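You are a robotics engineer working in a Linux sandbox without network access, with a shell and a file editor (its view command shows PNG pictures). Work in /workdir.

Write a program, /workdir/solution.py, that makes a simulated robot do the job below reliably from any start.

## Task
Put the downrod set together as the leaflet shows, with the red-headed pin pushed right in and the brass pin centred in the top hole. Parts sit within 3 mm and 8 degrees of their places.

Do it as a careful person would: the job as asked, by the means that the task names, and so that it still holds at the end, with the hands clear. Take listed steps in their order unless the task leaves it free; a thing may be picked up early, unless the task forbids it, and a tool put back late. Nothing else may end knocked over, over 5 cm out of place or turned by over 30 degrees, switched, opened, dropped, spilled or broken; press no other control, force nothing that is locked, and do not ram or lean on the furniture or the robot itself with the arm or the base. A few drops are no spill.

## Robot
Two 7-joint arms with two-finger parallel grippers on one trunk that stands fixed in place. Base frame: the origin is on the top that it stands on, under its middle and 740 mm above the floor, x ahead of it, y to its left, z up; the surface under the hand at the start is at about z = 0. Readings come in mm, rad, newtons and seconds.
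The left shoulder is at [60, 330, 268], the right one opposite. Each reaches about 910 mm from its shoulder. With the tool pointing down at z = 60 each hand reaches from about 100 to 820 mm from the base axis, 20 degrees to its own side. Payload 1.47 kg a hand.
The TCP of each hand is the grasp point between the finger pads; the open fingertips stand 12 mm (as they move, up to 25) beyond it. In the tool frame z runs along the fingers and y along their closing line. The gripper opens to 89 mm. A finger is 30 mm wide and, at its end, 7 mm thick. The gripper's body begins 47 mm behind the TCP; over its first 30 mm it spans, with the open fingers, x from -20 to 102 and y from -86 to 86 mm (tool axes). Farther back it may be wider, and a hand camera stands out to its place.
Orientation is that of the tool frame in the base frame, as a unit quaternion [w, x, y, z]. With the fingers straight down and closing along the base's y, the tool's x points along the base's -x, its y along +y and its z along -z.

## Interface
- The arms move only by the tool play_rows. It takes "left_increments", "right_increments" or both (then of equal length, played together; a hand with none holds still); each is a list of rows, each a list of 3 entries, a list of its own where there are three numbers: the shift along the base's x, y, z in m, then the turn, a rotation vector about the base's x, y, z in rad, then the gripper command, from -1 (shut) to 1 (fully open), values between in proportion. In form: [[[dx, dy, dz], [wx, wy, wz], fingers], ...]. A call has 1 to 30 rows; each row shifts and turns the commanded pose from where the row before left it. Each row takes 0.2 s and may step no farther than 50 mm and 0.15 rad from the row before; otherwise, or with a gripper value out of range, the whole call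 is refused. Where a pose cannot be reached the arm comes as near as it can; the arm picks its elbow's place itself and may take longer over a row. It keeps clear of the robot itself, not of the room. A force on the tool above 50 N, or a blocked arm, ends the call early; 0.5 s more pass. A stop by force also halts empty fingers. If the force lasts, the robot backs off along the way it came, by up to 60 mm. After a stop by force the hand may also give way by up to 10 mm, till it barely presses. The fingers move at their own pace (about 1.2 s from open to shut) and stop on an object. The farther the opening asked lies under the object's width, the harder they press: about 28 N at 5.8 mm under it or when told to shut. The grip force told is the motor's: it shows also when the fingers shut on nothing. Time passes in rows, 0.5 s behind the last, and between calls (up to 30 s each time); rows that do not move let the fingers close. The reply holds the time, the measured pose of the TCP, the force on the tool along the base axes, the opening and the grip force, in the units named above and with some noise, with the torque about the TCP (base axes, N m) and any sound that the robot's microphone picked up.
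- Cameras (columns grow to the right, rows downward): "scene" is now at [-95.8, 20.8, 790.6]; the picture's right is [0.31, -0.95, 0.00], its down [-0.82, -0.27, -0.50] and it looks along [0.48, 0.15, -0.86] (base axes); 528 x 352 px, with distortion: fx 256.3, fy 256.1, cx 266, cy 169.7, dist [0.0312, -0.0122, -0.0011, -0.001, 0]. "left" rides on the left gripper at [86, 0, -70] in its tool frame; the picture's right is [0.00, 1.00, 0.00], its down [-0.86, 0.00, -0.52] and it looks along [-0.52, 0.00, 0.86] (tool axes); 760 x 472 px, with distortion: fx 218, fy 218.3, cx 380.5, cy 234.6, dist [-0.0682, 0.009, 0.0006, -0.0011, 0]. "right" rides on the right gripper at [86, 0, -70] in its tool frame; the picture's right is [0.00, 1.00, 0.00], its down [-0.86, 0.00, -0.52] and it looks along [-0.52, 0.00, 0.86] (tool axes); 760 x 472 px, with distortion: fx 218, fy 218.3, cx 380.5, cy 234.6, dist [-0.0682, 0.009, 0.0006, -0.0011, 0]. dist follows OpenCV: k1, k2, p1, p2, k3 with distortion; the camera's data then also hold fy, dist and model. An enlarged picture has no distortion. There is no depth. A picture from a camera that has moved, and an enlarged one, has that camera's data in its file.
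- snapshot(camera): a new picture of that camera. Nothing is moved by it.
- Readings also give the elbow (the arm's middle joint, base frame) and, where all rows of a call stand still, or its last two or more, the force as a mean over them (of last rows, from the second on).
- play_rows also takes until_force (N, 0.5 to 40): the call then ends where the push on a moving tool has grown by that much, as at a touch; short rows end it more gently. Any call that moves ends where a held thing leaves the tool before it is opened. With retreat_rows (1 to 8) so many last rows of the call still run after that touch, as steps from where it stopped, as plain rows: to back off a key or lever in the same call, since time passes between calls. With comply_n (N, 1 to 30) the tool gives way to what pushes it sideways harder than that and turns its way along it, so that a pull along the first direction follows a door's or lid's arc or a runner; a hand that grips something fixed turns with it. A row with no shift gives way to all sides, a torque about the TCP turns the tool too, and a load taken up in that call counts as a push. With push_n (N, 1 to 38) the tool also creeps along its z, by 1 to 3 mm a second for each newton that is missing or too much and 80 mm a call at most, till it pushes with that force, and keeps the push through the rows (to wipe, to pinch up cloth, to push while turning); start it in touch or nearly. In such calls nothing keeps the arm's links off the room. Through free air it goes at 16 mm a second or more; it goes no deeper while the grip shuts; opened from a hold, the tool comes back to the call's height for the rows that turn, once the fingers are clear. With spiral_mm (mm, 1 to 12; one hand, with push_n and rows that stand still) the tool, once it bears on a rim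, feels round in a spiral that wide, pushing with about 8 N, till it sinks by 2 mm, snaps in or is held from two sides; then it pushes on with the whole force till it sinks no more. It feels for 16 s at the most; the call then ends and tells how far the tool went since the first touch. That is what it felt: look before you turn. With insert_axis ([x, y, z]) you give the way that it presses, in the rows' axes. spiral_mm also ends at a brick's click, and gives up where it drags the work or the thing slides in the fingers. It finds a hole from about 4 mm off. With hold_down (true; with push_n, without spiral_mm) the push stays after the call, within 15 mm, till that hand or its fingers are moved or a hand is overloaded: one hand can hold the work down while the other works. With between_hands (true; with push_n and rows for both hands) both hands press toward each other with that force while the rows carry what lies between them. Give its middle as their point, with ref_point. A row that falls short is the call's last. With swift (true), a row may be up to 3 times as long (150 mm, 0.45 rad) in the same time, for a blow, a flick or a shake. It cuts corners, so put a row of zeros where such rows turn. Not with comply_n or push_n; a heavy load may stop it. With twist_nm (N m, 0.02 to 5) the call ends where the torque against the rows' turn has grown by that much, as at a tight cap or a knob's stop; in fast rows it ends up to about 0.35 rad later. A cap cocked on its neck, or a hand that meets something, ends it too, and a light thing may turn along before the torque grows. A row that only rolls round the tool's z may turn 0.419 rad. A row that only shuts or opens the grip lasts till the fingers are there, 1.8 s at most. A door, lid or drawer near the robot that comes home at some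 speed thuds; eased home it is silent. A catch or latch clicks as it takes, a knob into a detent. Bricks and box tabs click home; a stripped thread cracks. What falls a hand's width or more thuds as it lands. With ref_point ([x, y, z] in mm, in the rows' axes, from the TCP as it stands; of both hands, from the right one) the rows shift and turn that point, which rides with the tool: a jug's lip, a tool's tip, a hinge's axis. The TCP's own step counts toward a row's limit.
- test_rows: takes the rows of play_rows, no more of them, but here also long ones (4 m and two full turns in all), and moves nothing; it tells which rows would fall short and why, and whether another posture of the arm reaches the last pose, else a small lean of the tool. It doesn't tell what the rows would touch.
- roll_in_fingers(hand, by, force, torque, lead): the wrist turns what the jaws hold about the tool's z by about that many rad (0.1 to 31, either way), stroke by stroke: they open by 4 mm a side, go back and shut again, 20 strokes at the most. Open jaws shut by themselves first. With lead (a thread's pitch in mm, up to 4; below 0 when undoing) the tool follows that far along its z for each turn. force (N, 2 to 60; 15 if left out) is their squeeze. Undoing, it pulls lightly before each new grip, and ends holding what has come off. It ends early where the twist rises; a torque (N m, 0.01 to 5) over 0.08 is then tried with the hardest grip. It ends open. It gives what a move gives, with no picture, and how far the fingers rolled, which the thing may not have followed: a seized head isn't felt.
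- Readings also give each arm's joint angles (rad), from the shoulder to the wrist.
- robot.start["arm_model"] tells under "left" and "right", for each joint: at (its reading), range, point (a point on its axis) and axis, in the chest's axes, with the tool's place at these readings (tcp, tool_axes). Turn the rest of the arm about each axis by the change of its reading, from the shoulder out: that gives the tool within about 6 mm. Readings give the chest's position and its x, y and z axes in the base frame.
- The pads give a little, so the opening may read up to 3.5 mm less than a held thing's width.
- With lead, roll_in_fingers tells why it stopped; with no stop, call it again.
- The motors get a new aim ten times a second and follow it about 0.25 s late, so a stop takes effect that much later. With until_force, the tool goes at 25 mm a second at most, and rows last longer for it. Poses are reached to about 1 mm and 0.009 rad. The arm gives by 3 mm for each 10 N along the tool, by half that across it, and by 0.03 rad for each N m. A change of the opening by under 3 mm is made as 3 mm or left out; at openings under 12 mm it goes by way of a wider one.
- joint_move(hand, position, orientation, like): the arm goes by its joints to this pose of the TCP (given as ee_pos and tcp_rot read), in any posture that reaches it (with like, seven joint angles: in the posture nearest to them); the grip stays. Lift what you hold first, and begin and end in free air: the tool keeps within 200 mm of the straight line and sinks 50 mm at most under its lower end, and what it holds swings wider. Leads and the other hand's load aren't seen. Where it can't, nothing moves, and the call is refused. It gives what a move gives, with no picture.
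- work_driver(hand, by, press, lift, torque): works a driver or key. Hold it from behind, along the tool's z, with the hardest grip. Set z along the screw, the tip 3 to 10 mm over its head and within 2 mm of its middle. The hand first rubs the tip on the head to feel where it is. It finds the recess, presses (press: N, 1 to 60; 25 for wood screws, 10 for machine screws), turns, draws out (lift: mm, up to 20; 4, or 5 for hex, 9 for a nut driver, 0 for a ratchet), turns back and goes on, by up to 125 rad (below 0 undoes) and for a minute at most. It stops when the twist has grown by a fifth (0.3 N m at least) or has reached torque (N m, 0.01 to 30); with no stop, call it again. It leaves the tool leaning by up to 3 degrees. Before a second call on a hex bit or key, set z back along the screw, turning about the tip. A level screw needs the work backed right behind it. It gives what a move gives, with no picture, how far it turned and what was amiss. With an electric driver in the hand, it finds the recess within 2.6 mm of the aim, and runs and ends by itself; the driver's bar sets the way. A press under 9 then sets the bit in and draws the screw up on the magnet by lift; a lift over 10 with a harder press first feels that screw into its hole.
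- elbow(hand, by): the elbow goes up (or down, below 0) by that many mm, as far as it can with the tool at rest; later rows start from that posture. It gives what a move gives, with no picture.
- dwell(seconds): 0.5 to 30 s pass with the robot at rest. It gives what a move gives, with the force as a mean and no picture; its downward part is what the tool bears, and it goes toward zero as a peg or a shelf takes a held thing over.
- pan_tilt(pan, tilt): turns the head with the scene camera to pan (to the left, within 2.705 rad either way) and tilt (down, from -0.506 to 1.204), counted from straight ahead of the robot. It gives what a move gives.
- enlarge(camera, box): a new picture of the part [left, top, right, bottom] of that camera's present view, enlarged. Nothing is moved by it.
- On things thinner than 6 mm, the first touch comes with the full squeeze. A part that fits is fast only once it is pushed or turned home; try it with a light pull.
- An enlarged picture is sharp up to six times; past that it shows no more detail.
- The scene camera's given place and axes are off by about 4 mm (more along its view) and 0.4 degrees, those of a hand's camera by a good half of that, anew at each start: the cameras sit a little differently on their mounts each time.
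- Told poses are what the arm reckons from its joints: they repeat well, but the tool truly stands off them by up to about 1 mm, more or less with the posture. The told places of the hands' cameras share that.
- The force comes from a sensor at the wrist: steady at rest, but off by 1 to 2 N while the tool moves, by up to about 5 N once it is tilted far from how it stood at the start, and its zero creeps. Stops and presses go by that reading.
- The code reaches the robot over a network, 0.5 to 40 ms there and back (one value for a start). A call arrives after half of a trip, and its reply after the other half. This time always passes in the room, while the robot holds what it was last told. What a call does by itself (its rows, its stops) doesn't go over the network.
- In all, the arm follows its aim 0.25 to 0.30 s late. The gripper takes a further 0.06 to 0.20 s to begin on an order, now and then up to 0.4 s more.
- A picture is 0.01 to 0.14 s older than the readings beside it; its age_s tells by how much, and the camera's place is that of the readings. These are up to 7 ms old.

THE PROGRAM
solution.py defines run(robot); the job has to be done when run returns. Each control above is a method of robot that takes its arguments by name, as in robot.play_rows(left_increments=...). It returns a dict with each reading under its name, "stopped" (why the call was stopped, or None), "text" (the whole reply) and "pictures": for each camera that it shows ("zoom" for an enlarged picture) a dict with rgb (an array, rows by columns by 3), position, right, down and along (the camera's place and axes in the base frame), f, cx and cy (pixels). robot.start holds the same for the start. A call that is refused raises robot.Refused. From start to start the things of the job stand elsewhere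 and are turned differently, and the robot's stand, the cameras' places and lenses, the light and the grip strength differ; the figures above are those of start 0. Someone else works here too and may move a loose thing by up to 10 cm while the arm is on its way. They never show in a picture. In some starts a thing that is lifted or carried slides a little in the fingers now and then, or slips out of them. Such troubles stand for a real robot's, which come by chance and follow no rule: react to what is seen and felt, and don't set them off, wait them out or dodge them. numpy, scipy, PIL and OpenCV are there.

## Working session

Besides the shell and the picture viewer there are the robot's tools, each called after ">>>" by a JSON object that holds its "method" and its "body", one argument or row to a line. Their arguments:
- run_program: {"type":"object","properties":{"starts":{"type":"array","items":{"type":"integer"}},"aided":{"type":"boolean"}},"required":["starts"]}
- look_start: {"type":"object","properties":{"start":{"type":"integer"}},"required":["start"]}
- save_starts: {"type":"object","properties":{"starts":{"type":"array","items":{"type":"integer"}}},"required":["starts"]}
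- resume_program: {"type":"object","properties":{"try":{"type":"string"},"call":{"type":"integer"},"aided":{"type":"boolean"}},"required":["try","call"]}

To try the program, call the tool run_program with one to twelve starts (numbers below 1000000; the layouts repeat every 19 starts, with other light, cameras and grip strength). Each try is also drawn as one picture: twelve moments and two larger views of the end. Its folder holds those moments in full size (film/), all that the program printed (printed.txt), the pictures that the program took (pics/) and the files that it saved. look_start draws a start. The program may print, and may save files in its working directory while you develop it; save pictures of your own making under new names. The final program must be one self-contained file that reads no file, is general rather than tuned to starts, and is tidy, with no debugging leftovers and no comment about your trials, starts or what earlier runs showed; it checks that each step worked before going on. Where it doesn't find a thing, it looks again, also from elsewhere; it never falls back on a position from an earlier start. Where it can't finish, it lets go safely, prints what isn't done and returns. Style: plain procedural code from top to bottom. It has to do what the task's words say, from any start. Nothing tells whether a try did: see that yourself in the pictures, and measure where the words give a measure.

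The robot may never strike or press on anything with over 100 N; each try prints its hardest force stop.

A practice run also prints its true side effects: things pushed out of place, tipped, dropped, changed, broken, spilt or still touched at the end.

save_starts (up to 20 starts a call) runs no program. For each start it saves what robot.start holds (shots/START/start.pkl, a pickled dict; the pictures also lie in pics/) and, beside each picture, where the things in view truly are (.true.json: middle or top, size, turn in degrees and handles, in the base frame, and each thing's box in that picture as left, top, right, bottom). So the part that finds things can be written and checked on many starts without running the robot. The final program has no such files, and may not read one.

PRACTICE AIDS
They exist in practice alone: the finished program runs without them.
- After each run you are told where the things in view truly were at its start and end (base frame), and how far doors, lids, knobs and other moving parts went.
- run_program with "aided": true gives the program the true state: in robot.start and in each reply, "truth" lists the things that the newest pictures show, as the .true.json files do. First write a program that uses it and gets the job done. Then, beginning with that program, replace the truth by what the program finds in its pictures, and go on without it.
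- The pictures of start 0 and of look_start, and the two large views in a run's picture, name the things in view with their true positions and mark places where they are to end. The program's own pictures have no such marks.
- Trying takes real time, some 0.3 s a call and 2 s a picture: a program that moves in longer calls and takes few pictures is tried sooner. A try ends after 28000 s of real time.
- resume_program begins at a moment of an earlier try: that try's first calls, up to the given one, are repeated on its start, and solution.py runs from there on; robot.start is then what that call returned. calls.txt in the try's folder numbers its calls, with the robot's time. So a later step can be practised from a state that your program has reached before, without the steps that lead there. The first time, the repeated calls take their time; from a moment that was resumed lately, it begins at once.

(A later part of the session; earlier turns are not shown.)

```bash
cd /workdir && cat src/e_handling.py
```

```text
def scan(robot, hand):
    """Notes where the loose things in a wide picture are."""
    view = hand_view(hand, robot.enlarge(camera=hand, box=[180, 25, 580, 273])["pictures"]["zoom"])
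    mask = open_table(view)
    tints = colours(view, mask)
    loose = [name for name in TITLES if name not in view["screens"]]
    seen = {}

    def shift(name, pose):
        return apart(middle_of(name, pose), middle_of(name, parts[name]))

    def plausible(name, pose):
        """A part is not where another is, and has only left its place if that can be seen to be empty."""
        for rival, place in seen.items():
            both = SHAPES[rival]["radius"] + SHAPES[name]["radius"]
            if rival not in PINS and apart(middle_of(name, pose), middle_of(rival, place)) < both - 16:
                return False
        return name not in parts or shift(name, pose) < 14 or (
            shift(name, pose) < 130 and in_picture(view, project(view, middle_of(name, parts[name])), 40))

    def accept(candidates):
        for score, name, pose in sorted(candidates, key=lambda found: -found[0] / USUAL_SCORE[found[1]]):
            if score > 0.78 * USUAL_SCORE[name] and name not in seen and plausible(name, pose):
                seen[name] = pose

    candidates = find_standing(view, mask, tints, [name for name in loose if name in SIGNS])
    mask[cv2.dilate(tints["blue"], np.ones((11, 11), np.uint8)) > 0] = 0
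    for name in set(parts) - set(lost):
        blot(mask, view, skin_of(name, parts[name]), 4)
    for name in loose:
        if name in lost and name in SIGNS:
            candidates += find_fallen(view, mask, tints[SIGNS[name]["colour"]], name)
    accept(candidates)
    for name, pose in seen.items():
        blot(tints["red"], view, skin_of(name, pose), 2)
        blot(tints["gold"], view, skin_of(name, pose), 2)
    accept([found for name, tint in zip(PINS, ("red", "gold")) if name in loose
            for found in find_pin(view, tints[tint], name)])
    for name, pose in seen.items():
        if name not in measured or shift(name, pose) > 14:
            parts[name] = pose
            measured.discard(name)
    if "rod" in parts and "holder" not in world:
        world["holder"] = parts["rod"][0]
    rest = find_rest(view, tints["blue"])
    if rest and (cameras[hand]["known"] or "rest" not in world):
        world["rest"] = rest


def reluctance(hand, hands=SIDE):
    """A cost for changing to a hand, high if it is not among these or if its camera could not be checked."""
    unchecked = cameras[other(hand)]["known"] and not cameras[hand]["known"]
    return 4 * (hand in parked) + 60 * (unchecked or hand not in hands)


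def hands_for(point):
    """The hands that may work at the point, the likelier first; one that holds something has to go on."""
    return list(held) or sorted(SIDE, key=lambda hand: apart(point, SHOULDER[hand]) + 50 * reluctance(hand))


def search(robot, names):
    """Looks over the table from one place after another until the named things are found."""
    names = set(names) - {load for load, _ in held.values()}
    places = [(*lost[name][:2], 260, twist) for name in names if name in lost for twist in (0, 1.5, -1.5)]
    places += [(350, y, 380, 0) for y in (0, 280, -280)]
    places += [(x, y, 260, twist) for twist in (0, 1.5) for x in (250, 430) for y in (-120, 120, -400, 400)]
    for x, y, z, twist in places:
        if all(name in parts or name in world for name in names):
            return
        place = np.array([x, y, z], float)
        for hand, back, more in itertools.product(hands_for(place), (0, 70), (0, 1.0, -1.0)):
            outward = unit(flat(place - SHOULDER[hand]))
            push = max(230 - apart(place, SHOULDER[hand]), -back)
            if go(robot, hand, (place + push * outward, tool_axes(twist + more))):
                scan(robot, hand)
                break
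    missing = [name for name in TITLES if name in names and name not in parts]
    for name in missing:
        lost.setdefault(name, np.array([350.0, 0.0, 0.0]))
    if missing:
        raise Setback("cannot find the " + ", the ".join(TITLES[name] for name in missing))


def sighting(robot, hand, name, margin):
    pose, shape = parts[name], SHAPES[name]
    if name == "rod" and upright(pose):
        return look(robot, hand, pose[0] + ROD_HOLE * pose[1][:, 2], 22 + margin)
    return look(robot, hand, middle_of(name, pose), max(shape["radius"], shape["height"] / 2) + margin)


def measure(name, views):
    """Refines a loose part's pose from close views. If it is not there, forgets it and returns False."""
    pose, height = parts[name], SHAPES[name]["height"]
    if name in PINS:
        pose, score = fit(name, views[:1], pose, [6, 6, 0, 0, 0, 0.15], 12, pivot=height / 2)
        if len(views) > 1:
            pose, score = fit(name, views, pose, [4, 4, 4, 0.1, 0.1, 0], 8, frame=pose[1], pivot=height / 2)
    elif not upright(pose) or (name in lost and name != "rod"):
        pose, score = any_attitude(name, views, middle_of(name, pose), bearing(pose[1][:, 2]), 12)
        if name in ("rod", "ring") and pose[1][2, 2] < 0:
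            pose = reversed_pose(name, pose)
    if name not in PINS and upright(pose):
        rise = 2.0 * (name == "rod")
        standing = pose[0] if rise else flat(pose[0]), turn(UP * bearing(pose[1][:, 0]))
        pose, score = fit(name, views[-1:], standing, [8, 8, rise, 0, 0, 0], 12)
        if SHAPES[name]["holes"]:
            pose, score = fit(name, views[-1:], spun(name, views, pose), [2, 2, rise / 4, 0, 0, 0.05], 1)
    if min(score, match(name, views[-1], pose, 0)["score"]) < 0.62 * USUAL_SCORE[name]:
        forget(name)
        return False
    parts[name] = shifted(pose, UP * max(-skin_of(name, pose)[:, 2].min(), 0))
    measured.add(name)
    return True


# ---------------------------------------------------------------- picking up and putting down

def standing_grasps(name, origin, axes):
    width, tips = GRIPS[name]
    yaws = np.radians(np.arange(0, 360, 15))
    if name == "rod":
        yaws = bearing(axes[:, 0]) + np.radians([0, 15, -15, 30, -30, 180, 165, 195, 150, 210])
    for yaw, pitch in itertools.product(yaws, (0, 0.2, 0.35, 0.5, -0.3)):
        tool = tool_axes(yaw, pitch)
        edge = 0 if name in ("cup", "rod") else 8 * np.sign(pitch)
        contact = origin + UP * (tips + (16 - abs(edge)) * abs(np.sin(pitch)))
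        for side in (CUP_WALL, -CUP_WALL) if name == "cup" else (0,):
            yield dict(pose=(contact - tool @ [edge, side, fingertip(width)], tool), width=width, gap=width + 19,
                       cost=(60 if name in ("cup", "rod") else 25) * abs(pitch), direct=True)


def pin_grasps(name, origin, axes):
    """A direct grasp holds the rear end only, with the rest of the pin standing out under the camera."""
    if name == "red":
        holds = [(44, 10, -1, True), (44, -10, 1, False), (7, 10, 1, False), (7, -10, -1, False), (18, 0, 1, False)]
    else:
        holds = [(37.5, 11.5, -1, True), (37.5, -11, 1, False), (21, 0, 1, False)]
    leans = [(0, 0), (0, 0.2), (0, -0.2), (0.3, 0), (-0.3, 0), (0.3, 0.15), (0.3, -0.15)]
    for (along, edge, toward, direct), (pitch, roll) in itertools.product(holds, leans):
        width = 13 if name == "red" and along > RED_SHAFT else 6
        slope = -np.arcsin(toward * axes[2, 2]) + (0.11 * toward if name == "red" else 0)
        tool = tool_axes(bearing(toward * axes[:, 2]), slope + pitch, roll)
        contact = origin + along * axes[:, 2]
        floor = REST_BLOCKS[0][4] if contact[2] > width / 2 + 2.5 and near_rest(contact) else 0
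        corners = block((-16 - edge, 16 - edge), (-width / 2 - 13, width / 2 + 13), (0, 0), gap=99)
        depth = min(5, contact[2] - floor - 0.7 + (corners @ tool[2]).min())
        direct = direct and pitch <= 0
        yield dict(pose=(contact - tool @ [edge, 0, fingertip(width) - depth], tool), width=width, gap=width + 12,
                   cost=np.inf if depth < 1.1 else 30 * np.hypot(pitch, roll) + 35 * (not direct), direct=direct)


def near_rest(point):
    return "rest" in world and apart(point, world["rest"][0]) < 75


def fallen_grasps(name, origin, axes):
    """Grasps across the widest section, leaning so that the hand can then turn the part towards upright."""
    if name not in WAISTS:
        raise Setback(f"the {TITLES[name]} lies so that the fingers cannot take it")
    width, along = WAISTS[name]
    axis, contact = axes[:, 2], origin + along * axes[:, 2]
    yaws = np.arange(12) * np.pi / 6 if axis[2] < -0.98 else bearing(axis) + np.array([0, np.pi])
    for yaw, pitch in itertools.product(yaws, (0.6, 0.45, 0.3, 0, -0.3, -0.6, -0.9)):
        tool = tool_axes(yaw, pitch)
        slant = np.arctan2(axis @ tool[:, 0], -axis @ tool[:, 2])
        depth = min(9, (contact[2] - 1 - 16 * abs(np.sin(pitch))) / np.cos(pitch))
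        yield dict(pose=(contact - tool[:, 2] * (fingertip(width) - depth), tool), width=width,
                   gap=min(width + 22, 88.5), direct=False,
                   cost=np.inf if depth < 2 else 40 * max(slant - 1, -slant - 0.6, 0) + 15 * abs(pitch))


def grasps(name):
    """The ways to take hold of a part, each with its pose, the pose above it, its room and its cost."""
    kind = pin_grasps if name in PINS else standing_grasps if upright(parts[name]) else fallen_grasps
    either_way = name in ("rod", "ring", "brass") and not upright(parts[name])
    poses = [parts[name], reversed_pose(name, parts[name])] if either_way else [parts[name]]
    options, obstacles = [dict(grasp, part=pose) for pose in poses for grasp in kind(name, *pose)], obstacles_but(name)
    top = skin_of(name, parts[name])[:, 2].max()
    for grasp in options:
        pose = grasp["pose"]
        grasp["above"] = shifted(pose, UP * max(top + 55 - pose[0][2], 45))
        grasp["room"] = -np.inf
        if grasp["cost"] < np.inf and min(strain(hand, pose) for hand in SIDE) < np.inf:
            shut = hand_points(grasp["width"])
            points = np.vstack([hand_points(grasp["gap"]), shut[shut[:, 2] > 0]])
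            grasp["room"] = clearance([shifted(pose, UP * z) for z in (0, 12, 30, 60)], points, obstacles)
        grasp["cost"] += 0.8 * max(16 - grasp["room"], 0) + 60 * (grasp["room"] < 0.5)
    return options


def first_reached(robot, options):
    """Goes to the goal of the cheapest option that can be reached, and returns that option or None.

    An option is a dict with a cost, the hand, its goal and the poses that are to follow (then)."""
    failed = []
    for option in sorted(options, key=lambda option: option["cost"]):
        hand, goal = option["hand"], option["goal"]
        if option["cost"] == np.inf or len(failed) > 90:
            break
        if any(hand == tried and np.linalg.norm(goal[0] - pose[0]) < 30
               and np.linalg.norm(turn_between(pose[1], goal[1]) * [3, 3, 1]) < 0.4 for tried, pose in failed):
            continue
        jaws[hand] = option.get("gap", jaws[hand])
        if go(robot, hand, goal, option["then"]):
            return option
        failed.append((hand, goal))
    return None


def approach(robot, name, hands, aside):
    """Takes a hand over the best grasp that it can reach, or high up to one side of it."""
    options = []
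    for grasp, hand, side in itertools.product(grasps(name), SIDE, (60, -60) if aside else (0,)):
        goal = shifted(grasp["above"], 100 * aside * UP + side * flat(grasp["pose"][1][:, 1]))
        cost = grasp["cost"] + strain(hand, grasp["pose"]) + reluctance(hand, hands)
        cost += 0.1 * strain(hand, goal) if aside else 0.02 * min(unlike(goal, aim[hand]), 300)
        options.append(dict(grasp, cost=cost, hand=hand, goal=goal, then=[grasp["above"], grasp["pose"]], grasp=grasp))
    option = first_reached(robot, options)
    if option is None:
        forget(name)
        raise Setback(f"no hand can reach the {TITLES[name]}")
    return option["hand"], option["grasp"]


def pick(robot, name, hands=SIDE):
    """Takes hold of a loose part, if possible with one of these hands, and lifts it; returns the hand."""
    for hand in SIDE:
        unwind(robot, hand)
    for _ in range(8):
        search(robot, [name])
        expected = middle_of(name, parts[name])
        hand, _ = approach(robot, name, hands, aside=True)
        scan(robot, hand)
        if apart(middle_of(name, parts[name]), expected) > 25:
            continue
        views = [sighting(robot, hand, name, 18)]
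        if not measure(name, views):
            continue
        hand, planned = approach(robot, name, hands, aside=False)
        if not measure(name, views + [sighting(robot, hand, name, 15)]):
            continue
        grasp = min(grasps(name), key=lambda grasp: unlike(grasp["pose"], planned["pose"]))
        if unlike(grasp["pose"], planned["pose"]) > 20 or grasp["cost"] > planned["cost"] + 10:
            continue
        if grasp["room"] < 0.5:
            make_room(robot, name, [grasp["pose"]], hand_points(grasp["gap"]))
            continue
        take(robot, hand, name, grasp)
        return hand
    raise Setback(f"could not get to the {TITLES[name]}")


def take(robot, hand, name, grasp):
    move(robot, hand, grasp["above"])
    way_out[hand] = grasp["above"]
    measured.discard(name)
    if not feel(robot, hand, grasp["pose"], force=6) and aim[hand][0][2] > grasp["pose"][0][2] + 1.5:
        raise Setback(f"the fingers touched something above the {TITLES[name]}")
    if name in PINS and grasp["width"] < 10:
        feel(robot, hand, shifted(grasp["pose"], -2.5 * UP), force=2.5, step=0.5)
    width = grip(robot, hand, 0.0)
    if not -3.5 < width - grasp["width"] < 3 or width < 1.5:
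        jaws[hand] = grasp["gap"]
        raise Setback(f"the fingers closed to {width:.0f} mm, not on the {TITLES[name]}")
    origin, axes = relative(pose_of(hand), grasp["part"])
    if name != "cup":
        origin, axes = origin * [1, 0, 1], align(axes[:, 2], unit(axes[:, 2] * [1, 0, 1])) @ axes
    held[hand] = name, (origin, axes)
    holds[hand] = dict(width=width, direct=grasp["direct"])
    del parts[name]
    lost.pop(name, None)
    way_out[hand] = shifted(aim[hand], 45 * UP)
    back_off(robot, hand)


def fit_load(robot, hand, view=None):
    """Measures how the held part sits in the fingers now. False if it does not look as it should."""
    name, seat = held[hand]
    shape = SHAPES[name]
    if not cameras[hand]["known"]:
        return True
    if view is None:
        middle = middle_of(name, compose(pose_of(hand), seat))
        view = look(robot, hand, middle, max(shape["radius"], shape["height"] / 2) + 14)
    spread = dict(red=[1.5, 0.3, 1, 0, 0.04, 0.01], brass=[1.5, 0.3, 1, 0, 0.04, 0.01], cup=[3, 3, 3, 0.05, 0.06, 0],
                  rod=[2, 0.5, 3, 0.005, 0.04, 0.04]).get(name, [3, 0.7, 3, 0.01, 0.06, 0])
    pivot = (np.array([0, 0, 20]) - seat[0]) @ seat[1][:, 2]
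    frame, best = view["tool"][1], 0.0
    origin, axes = compose(view["tool"], seat)
    for swivel, slide in itertools.product((0, 0.12, -0.12, 0.3, -0.3), (0,) if name in PINS else (0, 10, 20)):
        turned = turn(swivel * frame[:, 1]) @ axes
        guess = origin + (axes - turned)[:, 2] * pivot + slide * frame[:, 2], turned
        pose, score = fit(name, [view], guess, spread, 8, frame, pivot)
        if score > max(best, 0.6 * USUAL_SCORE[name]):
            held[hand], best = (name, relative(view["tool"], pose)), score
        if best > 0.82 * USUAL_SCORE[name]:
            break
    return best > 0


def measure_load(robot, hand, view=None):
    if not fit_load(robot, hand, view):
        raise Setback(f"the {TITLES[held[hand][0]]} does not sit in the fingers as it should")


def tool_for(seat, axes, origin, direction):
    """The tool's pose, turned as little as may be from axes, that puts its load's origin and z there."""
    axes = align(axes @ seat[1][:, 2], direction) @ axes
    return origin - axes @ seat[0], axes


def let_go(robot, hand, by=12.0):
    name, seat = held.pop(hand)
    parts[name] = compose(pose_of(hand), seat)
    grip(robot, hand, now[hand + "_grip_width"] + by)


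def free_spots(name, near):
    """Spots on the table, with their costs, where a part has room around it and both hands can work at it."""
    spots, obstacles = block((140, 470), (-300, 300), (0, 0), gap=10), obstacles_but(name)
    if "coupling" in measured and "red" not in fitted:
        origin, axes = parts["coupling"]
        obstacles = np.vstack([obstacles, (*origin[:2], bearing(axes[:, 0]), 100, 30, 0, SOCKET_TOP)])
    free = np.minimum((box_gaps(spots, obstacles) + np.where(obstacles[:, 6] < 30, 25, 0)).min(1),
                      leaflet_gap(spots) - 15)
    origin, axes = world["leaflet"]
    on_table = [pose[0] for pose in parts.values()] + list(SHOULDER.values())
    on_table += [origin + side * axes[:, 1] * LEAFLET_WIDTH / 2 for side in (1, -1)]
    hull = cv2.convexHull(np.array(on_table)[:, :2].astype(np.float32))
    outside = np.array([-cv2.pointPolygonTest(hull, (float(x), float(y)), True) for x, y, _ in spots])
    reach = np.array([np.linalg.norm(spots - shoulder, axis=1) for shoulder in SHOULDER.values()])
    cost = (-np.minimum(free, 135) + 2 * np.maximum(outside + 10, 0) + np.maximum(240 - reach.min(0), 0)
            + 0.6 * np.maximum(reach.max(0) - 560, 0) + 0.5 * np.maximum(220 - np.linalg.norm(spots, axis=1), 0)
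            + 0.04 * np.linalg.norm(spots - flat(near), axis=1))
    chosen = []
    while len(chosen) < 10:
        chosen.append((spots[cost.argmin()], cost.min()))
        cost[np.linalg.norm(spots - chosen[-1][0], axis=1) < 40] = np.inf
    return chosen


def resting(hand, spot, yaw, share):
    """The tool's pose that sets its load down at the spot, turned by this share of what would right it.

    Also tells how far the load has yet to sink from there, where the hand would meet the table first."""
    name, seat = held[hand]
    slant = np.arctan2(seat[1][0, 2], -seat[1][2, 2])
    wanted = np.sign(slant) * dict(red=np.pi / 2 - 0.11, brass=np.pi / 2).get(name, 0.0)
    axes = tool_axes(yaw, share * (wanted - slant))
    load, fingers = [-(points @ axes[2]).min() for points in (skin_of(name, seat), hand_points(gap_of(hand) + 10))]
    height = max(load + 0.3, fingers + 0.6)
    return (flat(spot - axes @ middle_of(name, seat)) + height * UP, axes), height - load


def put_down(robot, hand, rating=None):
    """Sets the held part on a free spot; one that had fallen over as near to upright as the table allows.

    rating tells a further cost for a spot and a bearing of the part's x; pins are laid along the base's x."""
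    fit_load(robot, hand)
    name, seat = held[hand]
    along = bearing((tool_axes(0) @ seat[1])[:, 2 if name in PINS else 0])
    options = []
    for (spot, cramped), angle in itertools.product(free_spots(name, aim[hand][0]), np.arange(12) * np.pi / 12):
        rated = 0.6 * cramped + (rating(spot, angle) if rating else 0)
        for way, share in itertools.product((angle, angle + np.pi), (1, 0.85, 0.7, 0.55, 0.4)):
            goal, sink = resting(hand, spot, way - along, share)
            askew = dict(brass=abs(np.sin(way)), red=abs(way - np.pi)).get(name, 0)
            cost = rated + strain(hand, goal) + 25 * askew + (300 if name == "rod" else 60) * (1 - share) + sink
            options.append(dict(hand=hand, goal=shifted(goal, 55 * UP), then=[goal], plan=(spot, way - along, share),
                                cost=cost if sink < 14 else np.inf))
    option = first_reached(robot, options)
    if option is None:
        raise Setback(f"there is no place to put the {TITLES[name]}")
    fit_load(robot, hand)
    goal, sink = resting(hand, *option["plan"])
    way_out[hand] = shifted(goal, 60 * UP)
    move(robot, hand, shifted(goal, 50 * UP))
    if not feel(robot, hand, goal, force=4) and aim[hand][0][2] > goal[0][2] + 5:
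        raise Setback(f"the {TITLES[name]} met something above the table")
    let_go(robot, hand, 10)
    back_off(robot, hand)
    if option["plan"][2] < 1 or sink > 3.5:
        forget(name)


def make_room(robot, name, poses, points):
    """Moves the loose part that is most in the way of a hand in these poses, at work on the named part."""
    loose = [rival for rival in parts if rival not in fitted + [name]]
    rooms = [clearance(poses, points, np.array(boxes_of(rival, parts[rival]))) for rival in loose]
    if min(rooms, default=30) > 8 or world.get("clearing"):
        raise Setback(f"there is no room to work with the {TITLES[name]}")
    world["clearing"] = True
    try:
        put_down(robot, pick(robot, loose[np.argmin(rooms)]))
    finally:
        world["clearing"] = False


def fetch(robot, name, hands=SIDE):
    """Gets the part into one of these hands, held so that it can be fitted; returns that hand."""
    for _ in range(7):
        for hand in list(held):
            if held[hand][0] == name and holds[hand]["direct"] and reluctance(hand, hands) < 60:
                return hand
            put_down(robot, hand)
        pick(robot, name, hands)
    raise Setback(f"could not get the right hold of the {TITLES[name]}")
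```

```bash
cd /workdir && cat src/f_steps.py; cat dev/debug.py; ls dev runs | head -150
```

```text
# ---------------------------------------------------------------- the steps of the leaflet

def begin(robot):
    """Draws both arms in, finds the leaflet and then the parts."""
    for store in (now, aim, jaws, cameras, held, holds, way_out, parked, baulked, parts, measured, lost, fitted, world):
        store.clear()
    now.update(robot.start)
    for hand in SIDE:
        aim[hand], jaws[hand] = pose_of(hand), 20.0
        cameras[hand] = dict(lens=plain_view(robot.start["pictures"][hand]), known=False,
                             tilt=np.zeros(3), shift=np.zeros(3), mount=np.zeros(6))
    for hand, side in SIDE.items():
        origin, axes = aim[hand]
        unwind = turn(-UP * side * now[hand + "_joint angles"][6] / 3)
        move(robot, hand, (flat(origin) + 360 * UP, unwind @ axes))
        azimuth = bearing(origin - SHOULDER[hand])
        drawn_in = SHOULDER[hand] + 220 * heading(azimuth) + 360 * UP, tool_axes(azimuth + 1.4 * side)
        play(robot, hand, swing(hand, aim[hand], drawn_in))
    sightings = []
    for pan in (0.0, 0.45, -0.45):
        robot.pan_tilt(pan=pan, tilt=0.9)
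        picture = robot.enlarge(camera="scene", box=[66, 30, 462, 294])["pictures"]["zoom"]
        sightings.append(find_leaflet(plain_view(picture)))
        world["leaflet"], score = max(sightings, key=lambda sighting: sighting[1])
        if score > 0.6:
            break
    if score < 0.45:
        del world["leaflet"]
        raise Setback("cannot find the leaflet")
    for hand in SIDE:
        park(robot, hand)


def tool_at(name, seat, hole, depth, side):
    """The tool's pose that holds a pin's tip this far past the middle of a hole, from one end and at one roll."""
    way = side[0] * hole[1]
    tip = hole[0] + depth * way + UP * PIN_HOLES[name]["aim"]
    return tool_for(seat, tool_axes(bearing(way), 0, side[1]), tip, -way)


def lanes(name, seat, hole):
    """The ways in which a hand can bring a pin to a hole, with their poses, their room and their cost.

    Only loose parts may stand in them."""
    wall, home, points = PIN_HOLES[name]["wall"], PIN_HOLES[name]["home"], hand_points(23 if name == "red" else 16)
    fixed, loose = obstacles_but(*parts), obstacles_but(name, "coupling", "rod", *fitted)
    found = []
    for side in itertools.product((1, -1), PIN_HOLES[name]["rolls"]):
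        poses = [tool_at(name, seat, hole, depth, side) for depth in (-wall - PIN_HOLES[name]["lead"], -wall, home)]
        if clearance(poses, points, fixed) > 4:
            room = clearance(poses, points, loose)
            for hand in SIDE:
                inward = poses[0][1][:, 2] @ unit(flat(poses[0][0] - SHOULDER[hand]))
                cost = strain(hand, poses[0]) + 10 * abs(side[1]) + 10 * max(inward, 0)
                cost += 20 - np.clip(room, 0, 20) + 25 * (room < 4)
                found.append(dict(hand=hand, side=side, poses=poses, points=points, room=room, cost=cost))
    return [lane for lane in found if lane["cost"] < np.inf and reluctance(lane["hand"]) < 60]


def awkwardness(spot, angle):
    """A cost for building the set at this spot with its holes at this bearing: how well the pins can get in."""
    total = 0.0
    for name, hole in PIN_HOLES.items():
        ways = lanes(name, hole["hold"], (spot + hole["height"] * UP, heading(angle)))
        best = sorted(min([lane["cost"] for lane in ways if lane["hand"] == hand], default=np.inf) for hand in SIDE)
        total += best[0] + 0.4 * min(best[1], 80)
    return total


def set_coupling(robot):
    """Stands the coupling where both hands have room to work, and checks the cameras on it."""
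    placer = fetch(robot, "coupling")
    put_down(robot, placer, awkwardness)
    if "coupling" not in parts:
        raise Setback("the coupling does not stand upright yet")
    seen = calibrate(robot, placer)
    if not (seen and cameras[other(placer)]["known"]):
        seen |= calibrate(robot, other(placer))
    if not seen:
        raise Setback("neither hand can get round the coupling")
    if awkwardness(flat(parts["coupling"][0]), bearing(parts["coupling"][1][:, 0])) == np.inf:
        raise Setback("the coupling does not stand with its cross hole where the hands can get at it")
    measured.add("coupling")


def fit_rod(robot):
    """Stands the rod in the socket with its lower hole in line with the socket's."""
    if "coupling" not in measured:
        set_coupling(robot)
    hand = fetch(robot, "rod")
    if "coupling" not in measured:
        raise Setback("the coupling has been moved")

    def seats():
        """The tool's poses with the rod's foot on the socket's floor, for either way round."""
        socket, rod = parts["coupling"], compose(aim[hand], held[hand][1])
        angle = bearing(socket[1][:, 0]) - bearing(rod[1][:, 0])
        foot = flat(socket[0]) + SOCKET_FLOOR * UP
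        return [tool_for(held[hand][1], turn(UP * (angle + half)) @ aim[hand][1], foot, UP) for half in (0, np.pi)]

    entry = SOCKET_TOP - SOCKET_FLOOR
    if not any(go(robot, hand, shifted(seat, UP * (entry + 32)), then=[seat])
               for seat in sorted(seats(), key=lambda pose: strain(hand, pose))):
        raise Setback("the rod cannot be brought over the coupling")
    measure_load(robot, hand)
    feel(robot, hand, shifted(min(seats(), key=lambda pose: unlike(pose, aim[hand])), UP * (entry + 12)), force=4)
    view = look(robot, hand, parts["coupling"][0] + 35 * UP, 48)
    refit_coupling(view)
    measure_load(robot, hand, view)
    seat = min(seats(), key=lambda pose: unlike(pose, aim[hand]))
    way_out[hand] = shifted(seat, UP * (entry + 25))
    try:
        lower(robot, hand, seat, entry, 0.5)
        let_go(robot, hand, 20)
    finally:
        if hand not in held:
            parts["rod"] = flat(parts["coupling"][0]) + SOCKET_FLOOR * UP, parts["coupling"][1]
            fitted.extend(["coupling", "rod"])
    back_off(robot, hand)


def check_rod(robot):
    try:
        hand = measure_set(robot, 0.0)
        refit_coupling(look(robot, hand, parts["coupling"][0] + 15 * UP, 44))
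        askew = wrap(2 * (bearing(parts["rod"][1][:, 0]) - bearing(parts["coupling"][1][:, 0]))) / 2
        if abs(askew) > 0.06 or abs(parts["rod"][0][2] - SOCKET_FLOOR) > 1.8:
            raise Setback(f"the rod's holes are {np.degrees(askew):.0f} degrees off, or it is not down")
    except Setback:
        fitted.clear()
        raise


def lower(robot, hand, seat, entry, short):
    """Lowers the load straight to short mm over the seat; it enters its mate entry mm over it."""
    for aside in [(0, 0), (1.2, 0), (-1.2, 0), (0, 1.2), (0, -1.2)]:
        line = shifted(seat, np.append(aside, 0))
        feel(robot, hand, shifted(line, UP * (entry + 5)), force=4)
        if feel(robot, hand, shifted(line, UP * (entry - 8)), force=4, step=1.5):
            feel(robot, hand, shifted(seat, UP * short), force=5)
            if aim[hand][0][2] < seat[0][2] + short + 3:
                return
        move(robot, hand, shifted(aim[hand], UP * (seat[0][2] + entry + 5 - aim[hand][0][2])), step=10)
    raise Setback(f"the {TITLES[held[hand][0]]} would not go down")


def rod_top():
    return flat(parts["rod"][0]) + (SOCKET_FLOOR + ROD_LENGTH) * UP


def refit_coupling(view):
    """Measures the coupling again; what is fitted in it goes with it."""
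    before = parts["coupling"]
    pose, score = fit("coupling", [view], before, [4, 4, 0.3, 0, 0, 0.05], 8)
    if score < 0.6 * USUAL_SCORE["coupling"]:
        measured.discard("coupling")
        raise Setback("the coupling is not where it was left")
    for name in fitted:
        parts[name] = shifted(parts[name], flat(pose[0] - before[0]))
    parts["coupling"] = pose


def refit_rod(view, twist):
    """Measures the rod's upper end again; the rest of the set goes with it."""
    before = rod_top() - ROD_LENGTH * UP, parts["rod"][1]
    pose, score = fit("rod", [view], before, [4, 4, 0.5, 0.008, 0.008, twist], 10, pivot=ROD_LENGTH)
    if score < 0.55 * USUAL_SCORE["rod"]:
        raise Setback("the rod is not where it was left")
    foot = pose[0] + ROD_LENGTH * (pose[1][:, 2] - UP)
    for name in fitted:
        parts[name] = shifted(parts[name], flat(foot - before[0]))
    parts["rod"] = foot, turn(UP * bearing(pose[1][:, 0]))


def measure_set(robot, facing):
    """Looks down on the set, the camera turned by facing from the line of the holes; returns the hand used."""
    yaw = bearing(parts["rod"][1][:, 0]) + facing
    options = []
    for hand, half, more in itertools.product(SIDE, (0, np.pi), (0, 0.45, -0.45)):
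        goal = rod_top() + 48 * UP, tool_axes(yaw + half + more)
        cost = strain(hand, goal) + 3 * reluctance(hand) + 20 * abs(more) + 0.02 * min(unlike(goal, aim[hand]), 300)
        options.append(dict(cost=cost, hand=hand, goal=goal, then=[], gap=max(jaws[hand], 50.0)))
    option = first_reached(robot, options)
    if option is None:
        raise Setback("no hand can get over the set")
    refit_rod(look(robot, option["hand"], rod_top() - 15 * UP, 34), 0 if facing else 0.08)
    return option["hand"]


def thread(robot, name):
    """Slides a part down the rod as far as the hand can follow, and lets it go."""
    hand = fetch(robot, name)
    distance = max(SHAPES[below]["radius"] for below in fitted) + SHAPES[name]["radius"] + 5

    def seated(axes):
        return tool_for(held[hand][1], axes, flat(rod_top()) + SEATS[name] * UP, UP)

    def gap_over(seat):
        """How far over its seat the part has to be let go, lest the hand meet the rod."""
        points, rod = hand_points(gap_of(hand) + 12), np.array(boxes_of("rod", parts["rod"]))
        return max([0.7] + [z + 2 for z in range(0, 90, 2) if clearance([shifted(seat, UP * z)], points, rod) < 4])

    options = []
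    for yaw in np.arange(12) * np.pi / 6:
        axes = turn(UP * (yaw - yaw_of(aim[hand][1]))) @ aim[hand][1]
        beside = tool_for(held[hand][1], axes, rod_top() + 25 * UP - distance * heading(yaw), UP)
        lowest = shifted(seated(axes), UP * gap_over(seated(axes)))
        room = clearance([lowest], hand_points(gap_of(hand) + 12), obstacles_but(*fitted))
        options.append(dict(cost=strain(hand, lowest) + strain(hand, beside) - room if room > 2 else np.inf,
                            hand=hand, goal=beside, then=[shifted(lowest, 100 * UP), lowest]))
    if first_reached(robot, options) is None:
        raise Setback(f"the {TITLES[name]} cannot be brought over the rod")
    refit_rod(look(robot, hand, rod_top() - 15 * UP, 34), 0)
    measure_load(robot, hand)
    seat, entry = seated(aim[hand][1]), rod_top()[2] - SEATS[name]
    way_out[hand] = shifted(seat, UP * (entry + 25))
    try:
        move(robot, hand, way_out[hand], step=20)
        lower(robot, hand, seat, entry - dict(cover=32).get(name, 0), gap_over(seat))
        let_go(robot, hand)
        way_out[hand] = flat(seat[0]) + UP * (rod_top()[2] + 48), seat[1]
    finally:
        if hand not in held:
            parts[name] = flat(rod_top()) + SEATS[name] * UP, LEVEL
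            fitted.append(name)
    back_off(robot, hand)


def check_seat(robot, name):
    """Looks, from more sides if need be, whether a part is down on its seat."""
    for facing in (0.0, np.pi / 2, np.pi / 4):
        view = sighting(robot, measure_set(robot, facing), name, 12)
        pose, score = fit(name, [view], parts[name], [1, 1, 5, 0.03, 0.03, 0], 8)
        if score > 0.56 * USUAL_SCORE[name] and abs(pose[0][2] - SEATS[name]) < 2.5 and pose[1][2, 2] > np.cos(0.1):
            return
    forget(name)
    raise Setback(f"the {TITLES[name]} is not on its seat")


def hole_of(name):
    """The middle and the direction of a pin's hole."""
    origin, axes = parts["coupling" if name == "red" else "rod"]
    return flat(origin) + PIN_HOLES[name]["height"] * UP, axes[:, 0]


def refit_hole(robot, hand, name, way):
    """Looks at a pin's hole and the held pin together, and measures the hole again; returns the view."""
    view = look(robot, hand, hole_of(name)[0] - (PIN_HOLES[name]["wall"] + 8) * way, 46 if name == "red" else 38)
    if name == "red":
        refit_coupling(view)
    else:
        refit_rod(view, 0)
    return view


def steady_force(robot, hand, goal):
    """Makes a short move and returns the force at rest after it."""
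    play(robot, hand, straight(aim[hand], goal) + [goal] * 2)
    return np.array(now[hand + "_mean force"], float)


def feed(robot, hand, name, way):
    """Feeds a pin in by short steps that give way to what pushes it aside; returns how deep its tip gets.

    The set stands loose, so a pin that is stuck shows by pushing it along."""
    home = PIN_HOLES[name]["home"] + (0.5 if name == "red" else 0.0)

    def depth():
        return (compose(pose_of(hand), held[hand][1])[0] - hole_of(name)[0]) @ way

    free = steady_force(robot, hand, aim[hand])
    push, stalls = np.zeros(3), 0
    for _ in range(20):
        before = depth()
        for _ in range(3):
            aside = push - way * (way @ push)
            aside[2] -= np.clip(aside[2], 0, 0.6)
            aside *= np.linalg.norm(aside) > 0.45
            ahead = 0.0 if way @ push < -0.7 and aside.any() else np.clip(home - depth(), 0, 1.6)
            push = steady_force(robot, hand, shifted(aim[hand], ahead * way + np.clip(0.3 * aside, -0.6, 0.6))) - free
        refit_hole(robot, hand, name, way)
        stalls = stalls + 1 if depth() < before + 1.5 else 0
        if depth() > home - 0.7 or stalls >= (2 if depth() > home - 4 else 3):
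            break
    return depth()


def fit_pin(robot, name):
    """Slides a pin into its hole, at least so far that it stays there."""
    wall, home = PIN_HOLES[name]["wall"], PIN_HOLES[name]["home"]
    ways = [lane for lane in lanes(name, PIN_HOLES[name]["hold"], hole_of(name)) if lane["hand"] not in baulked]
    if not ways:
        baulked.clear()
        raise Setback(f"no hand can bring the {TITLES[name]} to its hole")
    best = min(ways, key=lambda lane: lane["cost"])
    if best["room"] < 4:
        for hand in list(held):
            put_down(robot, hand)
        make_room(robot, name, best["poses"], best["points"])
        raise Setback(f"a part had to be moved out of the way of the {TITLES[name]}")
    hand = fetch(robot, name, {lane["hand"] for lane in ways if lane["room"] >= 4})
    option = first_reached(robot, [dict(lane, goal=shifted(lane["poses"][0], 50 * UP * (name == "red")),
                                        then=lane["poses"])
                                   for lane in lanes(name, held[hand][1], hole_of(name))
                                   if lane["hand"] == hand and lane["room"] > 2
                                   and clearance(lane["poses"], lane["points"], obstacles_but()) > 0.2])
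    if option is None:
        baulked.add(hand)
        raise Setback(f"the {hand} hand cannot bring the {TITLES[name]} to its hole")
    way, way_out[hand] = option["side"][0] * hole_of(name)[1], aim[hand]
    if not feel(robot, hand, option["poses"][0], force=4):
        raise Setback(f"something stands in the way of the {TITLES[name]}")
    way_out[hand] = aim[hand]

    def tool(depth):
        return tool_at(name, held[hand][1], hole_of(name), depth, option["side"])

    for depth in (-wall - 8, -wall - 3):
        measure_load(robot, hand, refit_hole(robot, hand, name, way))
        move(robot, hand, tool(depth), step=8)
    try:
        if feed(robot, hand, name, way) < (-5 if name == "red" else 12):
            move(robot, hand, shifted(aim[hand], way * (way @ (tool(-wall - 8)[0] - aim[hand][0]))), step=2)
            refit_hole(robot, hand, name, way)
            raise Setback(f"the {TITLES[name]} would not go through its hole")
        let_go(robot, hand, 10)
        way_out[hand] = shifted(aim[hand], -22 * way)
    finally:
        if hand not in held:
            parts[name] = hole_of(name)[0] + home * way, axes_along(-way)
            fitted.append(name)
    back_off(robot, hand)
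    baulked.clear()


def pin_offset(robot, name):
    """The hand that looked, how far a pin in its hole has yet to go, and the direction of its tip."""
    for facing in (np.pi / 2, np.pi / 2 + 0.6):
        hand = measure_set(robot, facing)
        view = look(robot, hand, hole_of(name)[0], 58 if name == "red" else 42)
        if name == "red":
            refit_coupling(view)
            view["screens"]["coupling"] = parts["coupling"]
        (middle, axis), home = hole_of(name), PIN_HOLES[name]["home"]
        way = -axis * np.sign(axis @ parts[name][1][:, 2])
        frame = axes_along(-way)
        pose, score = max((fit(name, [view], (middle + (home - short) * way, frame), [0.3, 0.3, 2, 0.02, 0.04, 0], 1,
                               frame, pivot=home) for short in range(-6, 34, 3)),
                          key=lambda result: result[1])
        if score > 0.65 * USUAL_SCORE[name]:
            parts[name] = pose
            return hand, home - (pose[0] - middle) @ way, way
    forget(name)
    raise Setback(f"the {TITLES[name]} is not in its hole")


def check_pin(robot, name):
    """Measures how deep a pin is in, and pushes it with the edge of the shut fingers until it is right."""
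    for _ in range(4):
        hand, short, way = pin_offset(robot, name)
        if short < 1.0 if name == "red" else abs(short) < 1.2:
            return
        middle, home = hole_of(name)[0], PIN_HOLES[name]["home"]
        way = way * np.sign(short)
        end = middle - way * (SHAPES[name]["height"] - home - (1.0 if name == "red" else 0.0))
        options = []
        for half, roll in itertools.product((0, np.pi), (0.0, 0.6, -0.6)):
            axes = tool_axes(bearing(way) + half, 0, roll)
            pushed = end - 15 * way - axes @ [0, 3.5, fingertip(0) - 6], axes
            if clearance([pushed], hand_points(0), obstacles_but(name)) > 1:
                options.append(dict(cost=strain(hand, pushed) + 10 * abs(roll), hand=hand, gap=0.0,
                                    goal=shifted(pushed, -way * (abs(short) + 9)), then=[pushed]))
        option = first_reached(robot, options)
        if option is None:
            break
        way_out[hand] = aim[hand]
        feel(robot, hand, option["then"][0], force=6, step=1.5)
        back_off(robot, hand)
    raise Setback(f"the {TITLES[name]} is still {abs(short):.1f} mm from its place")


def retreat(robot):
    """Backs off after a setback, opening empty fingers first."""
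    for hand in list(way_out):
        grip(robot, hand, jaws[hand])
        back_off(robot, hand)


def recover(robot, keep):
    """Backs off, looks round and finds what is lost. What is held is put down unless it is to be kept."""
    retreat(robot)
    for hand in set(SIDE) - parked:
        if go(robot, hand, (flat(aim[hand][0]) + UP * max(aim[hand][0][2], 280), aim[hand][1])):
            scan(robot, hand)
    search(robot, set(lost))
    for hand in [] if keep else list(held):
        put_down(robot, hand)


def step(robot, name):
    if name == "coupling":
        search(robot, [*TITLES, "rest"])
        set_coupling(robot)
    elif name == "rod":
        if name not in fitted:
            fit_rod(robot)
        check_rod(robot)
    elif name in PINS:
        if name not in fitted:
            fit_pin(robot, name)
        check_pin(robot, name)
    else:
        if name not in fitted:
            thread(robot, name)
        check_seat(robot, name)


def finish(robot):
    """Lets go safely of whatever is still held and takes both hands away."""
    for attempt in range(3):
        try:
            retreat(robot)
            for hand in list(held) if attempt == 0 else []:
                put_down(robot, hand)
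            for hand in list(held):
                feel(robot, hand, (flat(aim[hand][0]), aim[hand][1]))
                way_out[hand] = shifted(aim[hand], 60 * UP)
                let_go(robot, hand)
                back_off(robot, hand)
            for hand in SIDE:
                park(robot, hand)
            return
        except (Setback, robot.Refused) as setback:
            print(setback)


def run(robot):
    to_do, failures = list(TITLES), 0
    try:
        begin(robot)
    except Setback as setback:
        print(f"Nothing is done: {setback}")
        return
    while to_do and failures < 9:
        try:
            if failures:
                recover(robot, keep=failures % 3 != 2)
            step(robot, to_do[0])
            to_do, failures = to_do[1:], 0
        except (Setback, robot.Refused) as setback:
            print(f"{TITLES[to_do[0]]}: {setback}")
            failures += 4 if str(setback).startswith("cannot find") else 1
    finish(robot)
    print("Not done: " + ", ".join(TITLES[name] for name in to_do) if to_do else "The downrod set is together.")

# ---- development hooks
import pickle as _pk, sys as _sys, traceback as _tb, time as _time
_LOG=[]; _TXT=[]
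np.set_printoptions(precision=2,suppress=True,linewidth=200)
def _say(*a): _TXT.append(f"{now.get('time_s',0):6.1f} "+' '.join(str(x) for x in a))
def _caller(k=2):
    f=_sys._getframe(k); n=[]
    while f and len(n)<2:
        if not f.f_code.co_name.startswith(('<','_')): n.append(f.f_code.co_name) if f.f_code.co_name not in ('travel','go','first_reached','fit_load','play') else 0
        f=f.f_back
    return '<'.join(n)
_hv=hand_view
def hand_view(hand,picture):
    v=_hv(hand,picture)
    if '_log' not in picture:
        picture['_log']=dict(tag=_caller(3),h=hand,jpg=cv2.imencode('.jpg',picture['rgb'],[1,96])[1],draw={},i=len(_LOG)); _LOG.append(picture['_log'])
    picture['_log']['view']={k:x for k,x in v.items() if k!='rgb'}; v['log']=picture['_log']; return v
_fit=fit
def fit(name,views,pose,spread,reach,frame=LEVEL,pivot=0.0):
    p,s=_fit(name,views,pose,spread,reach,frame,pivot); c=_caller()
    if not c.startswith(("find_","any_att","quartered")):
        _say('  fit',name,c,'#',[v['log']['i'] for v in views],f'{s:.2f}','at',p[0],'d',frame.T@(p[0]-pose[0]),'rot',np.degrees(frame.T@turn_between(pose[1],p[1])),f'yaw {np.degrees(bearing(p[1][:,0])):.1f}')
        for v in views:
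            v['log'].setdefault('fits',[]).append((name,pose,p,s))
            old=v['log']['draw'].get(name)
            if old is None or not c.startswith('pin_offset') or s>old[1]:
                v['log']['draw'][name]=(traced(name,v,p,*outline(SHAPES[name],(v['eye']-p[0])@p[1]))[1],s)
    return p,s
_play=play
def play(robot,hand,path,**o):
    try: return _play(robot,hand,path,**o)
    finally: _say(hand[0],_caller(),len(path),pose_of(hand)[0],f'yaw {np.degrees(yaw_of(pose_of(hand)[1])):.0f} lean {np.degrees(np.arccos(min(1,-pose_of(hand)[1][2,2]))):.0f}','F',now[hand+'_force'],'w',now[hand+'_grip_width'],'q',np.round(now[hand+'_joint angles'],1),(now['stopped'] or '')[:90],now['text'][now['text'].find('sound'):][:60] if 'sound' in now['text'] else '')
_reach=reachable
def reachable(robot,hand,path):
    ok=_reach(robot,hand,path)
    if not ok: _say('  unreachable',hand,path[-1][0],f'yaw {np.degrees(yaw_of(path[-1][1])):.0f} lean {np.degrees(np.arccos(min(1,-path[-1][1][2,2]))):.0f}')
    return ok
_scan=scan
def scan(robot,hand):
    old=dict(parts); _scan(robot,hand); _say('  scan #',len(_LOG)-1,{n:middle_of(n,p)[:2].round().tolist() for n,p in parts.items() if old.get(n) is not p},'rest' in world and (world['rest'][0][:2],round(np.degrees(bearing(world['rest'][1][:,0])))))
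_cal=calibrate
def calibrate(robot,hand):
    r=_cal(robot,hand); _say('  cal',hand,cameras[hand]['mount']*[1,1,1,1e3,1e3,1e3],parts['coupling'][0],np.degrees(bearing(parts['coupling'][1][:,0]))); return r
_any=any_attitude
def any_attitude(name,views,point,yaw,reach):
    p,s=_any(name,views,point,yaw,reach); c=_caller()
    if s>0.45: _say('  attitude',name,c,'#',[v['log']['i'] for v in views],f'{s:.2f}','mid',middle_of(name,p),'axis',p[1][:,2])
    if not c.startswith('find_') or s>0.45:
        for v in views: v['log']['draw'][name+str(round(s,2))]=(traced(name,v,p,*outline(SHAPES[name],(v['eye']-p[0])@p[1]))[1],s)
    return p,s
_steady=steady_force
def steady_force(robot,hand,goal):
    d=goal[0]-aim[hand][0]; f=_steady(robot,hand,goal); _TXT.pop(); _say('    step',d,'at',pose_of(hand)[0],'F',f); return f
_travel=travel
def travel(robot,hand,path):
    _travel(robot,hand,path); q=np.round(now[hand+'_joint angles'],1)
    if str(q) not in _TXT[-1]: _say('  elbow',q,pose_of(hand)[0]-aim[hand][0])
_take=take
def take(robot,hand,name,grasp):
    _say('  take',name,{k:round(float(grasp[k]),1) for k in('cost','room','direct')}); _take(robot,hand,name,grasp)
_step=step
def step(robot,name):
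    _say('== STEP',name)
    try: _step(robot,name)
    except Setback as e: _say('!! SETBACK',e); raise
_run=run
def run(robot):
    try: _run(robot)
    finally:
        _pk.dump(_LOG,open('log.pkl','wb')); open('log.txt','w').write('\n'.join(_TXT)+'\n')
dev:
base.py
build.sh
debug.py
exp_drop.py
feeds.py
layouts.py
meas.py
meas2.py
meas3.py
mont.py
mot.py
rect.py
shapes0.py
show.py
sub.py
survey_data.py
t2.py
t3.py
t4.py
t_detect.py
t_fallen.py
t_place.py
t_rod.py
vis.py

runs:
002_start0
003_start0
004_start0
005_start0
006_start0
007_start0
008_start0
009_start0
010_start0
011_start0
012_start0
012_start6
013_start0
013_start1
013_start2
013_start3
013_start4
013_start5
013_start6
013_start7
013_start8
013_start9
014_start0
014_start1
014_start11
014_start14
014_start16
014_start18
014_start5
014_start7
014_start8
014_start9
015_start9
016_start0
017_start0
018_start1
018_start2
018_start3
018_start4
018_start5
018_start6
019_start0
019_start3
019_start5
020_start5
021_start2
021_start4
022_start0
022_start1
022_start10
022_start2
022_start3
022_start5
022_start6
022_start7
022_start8
022_start9
023_start1
023_start11
023_start12
023_start13
023_start14
023_start15
023_start16
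023_start17
023_start18
023_start8
023_start9
```

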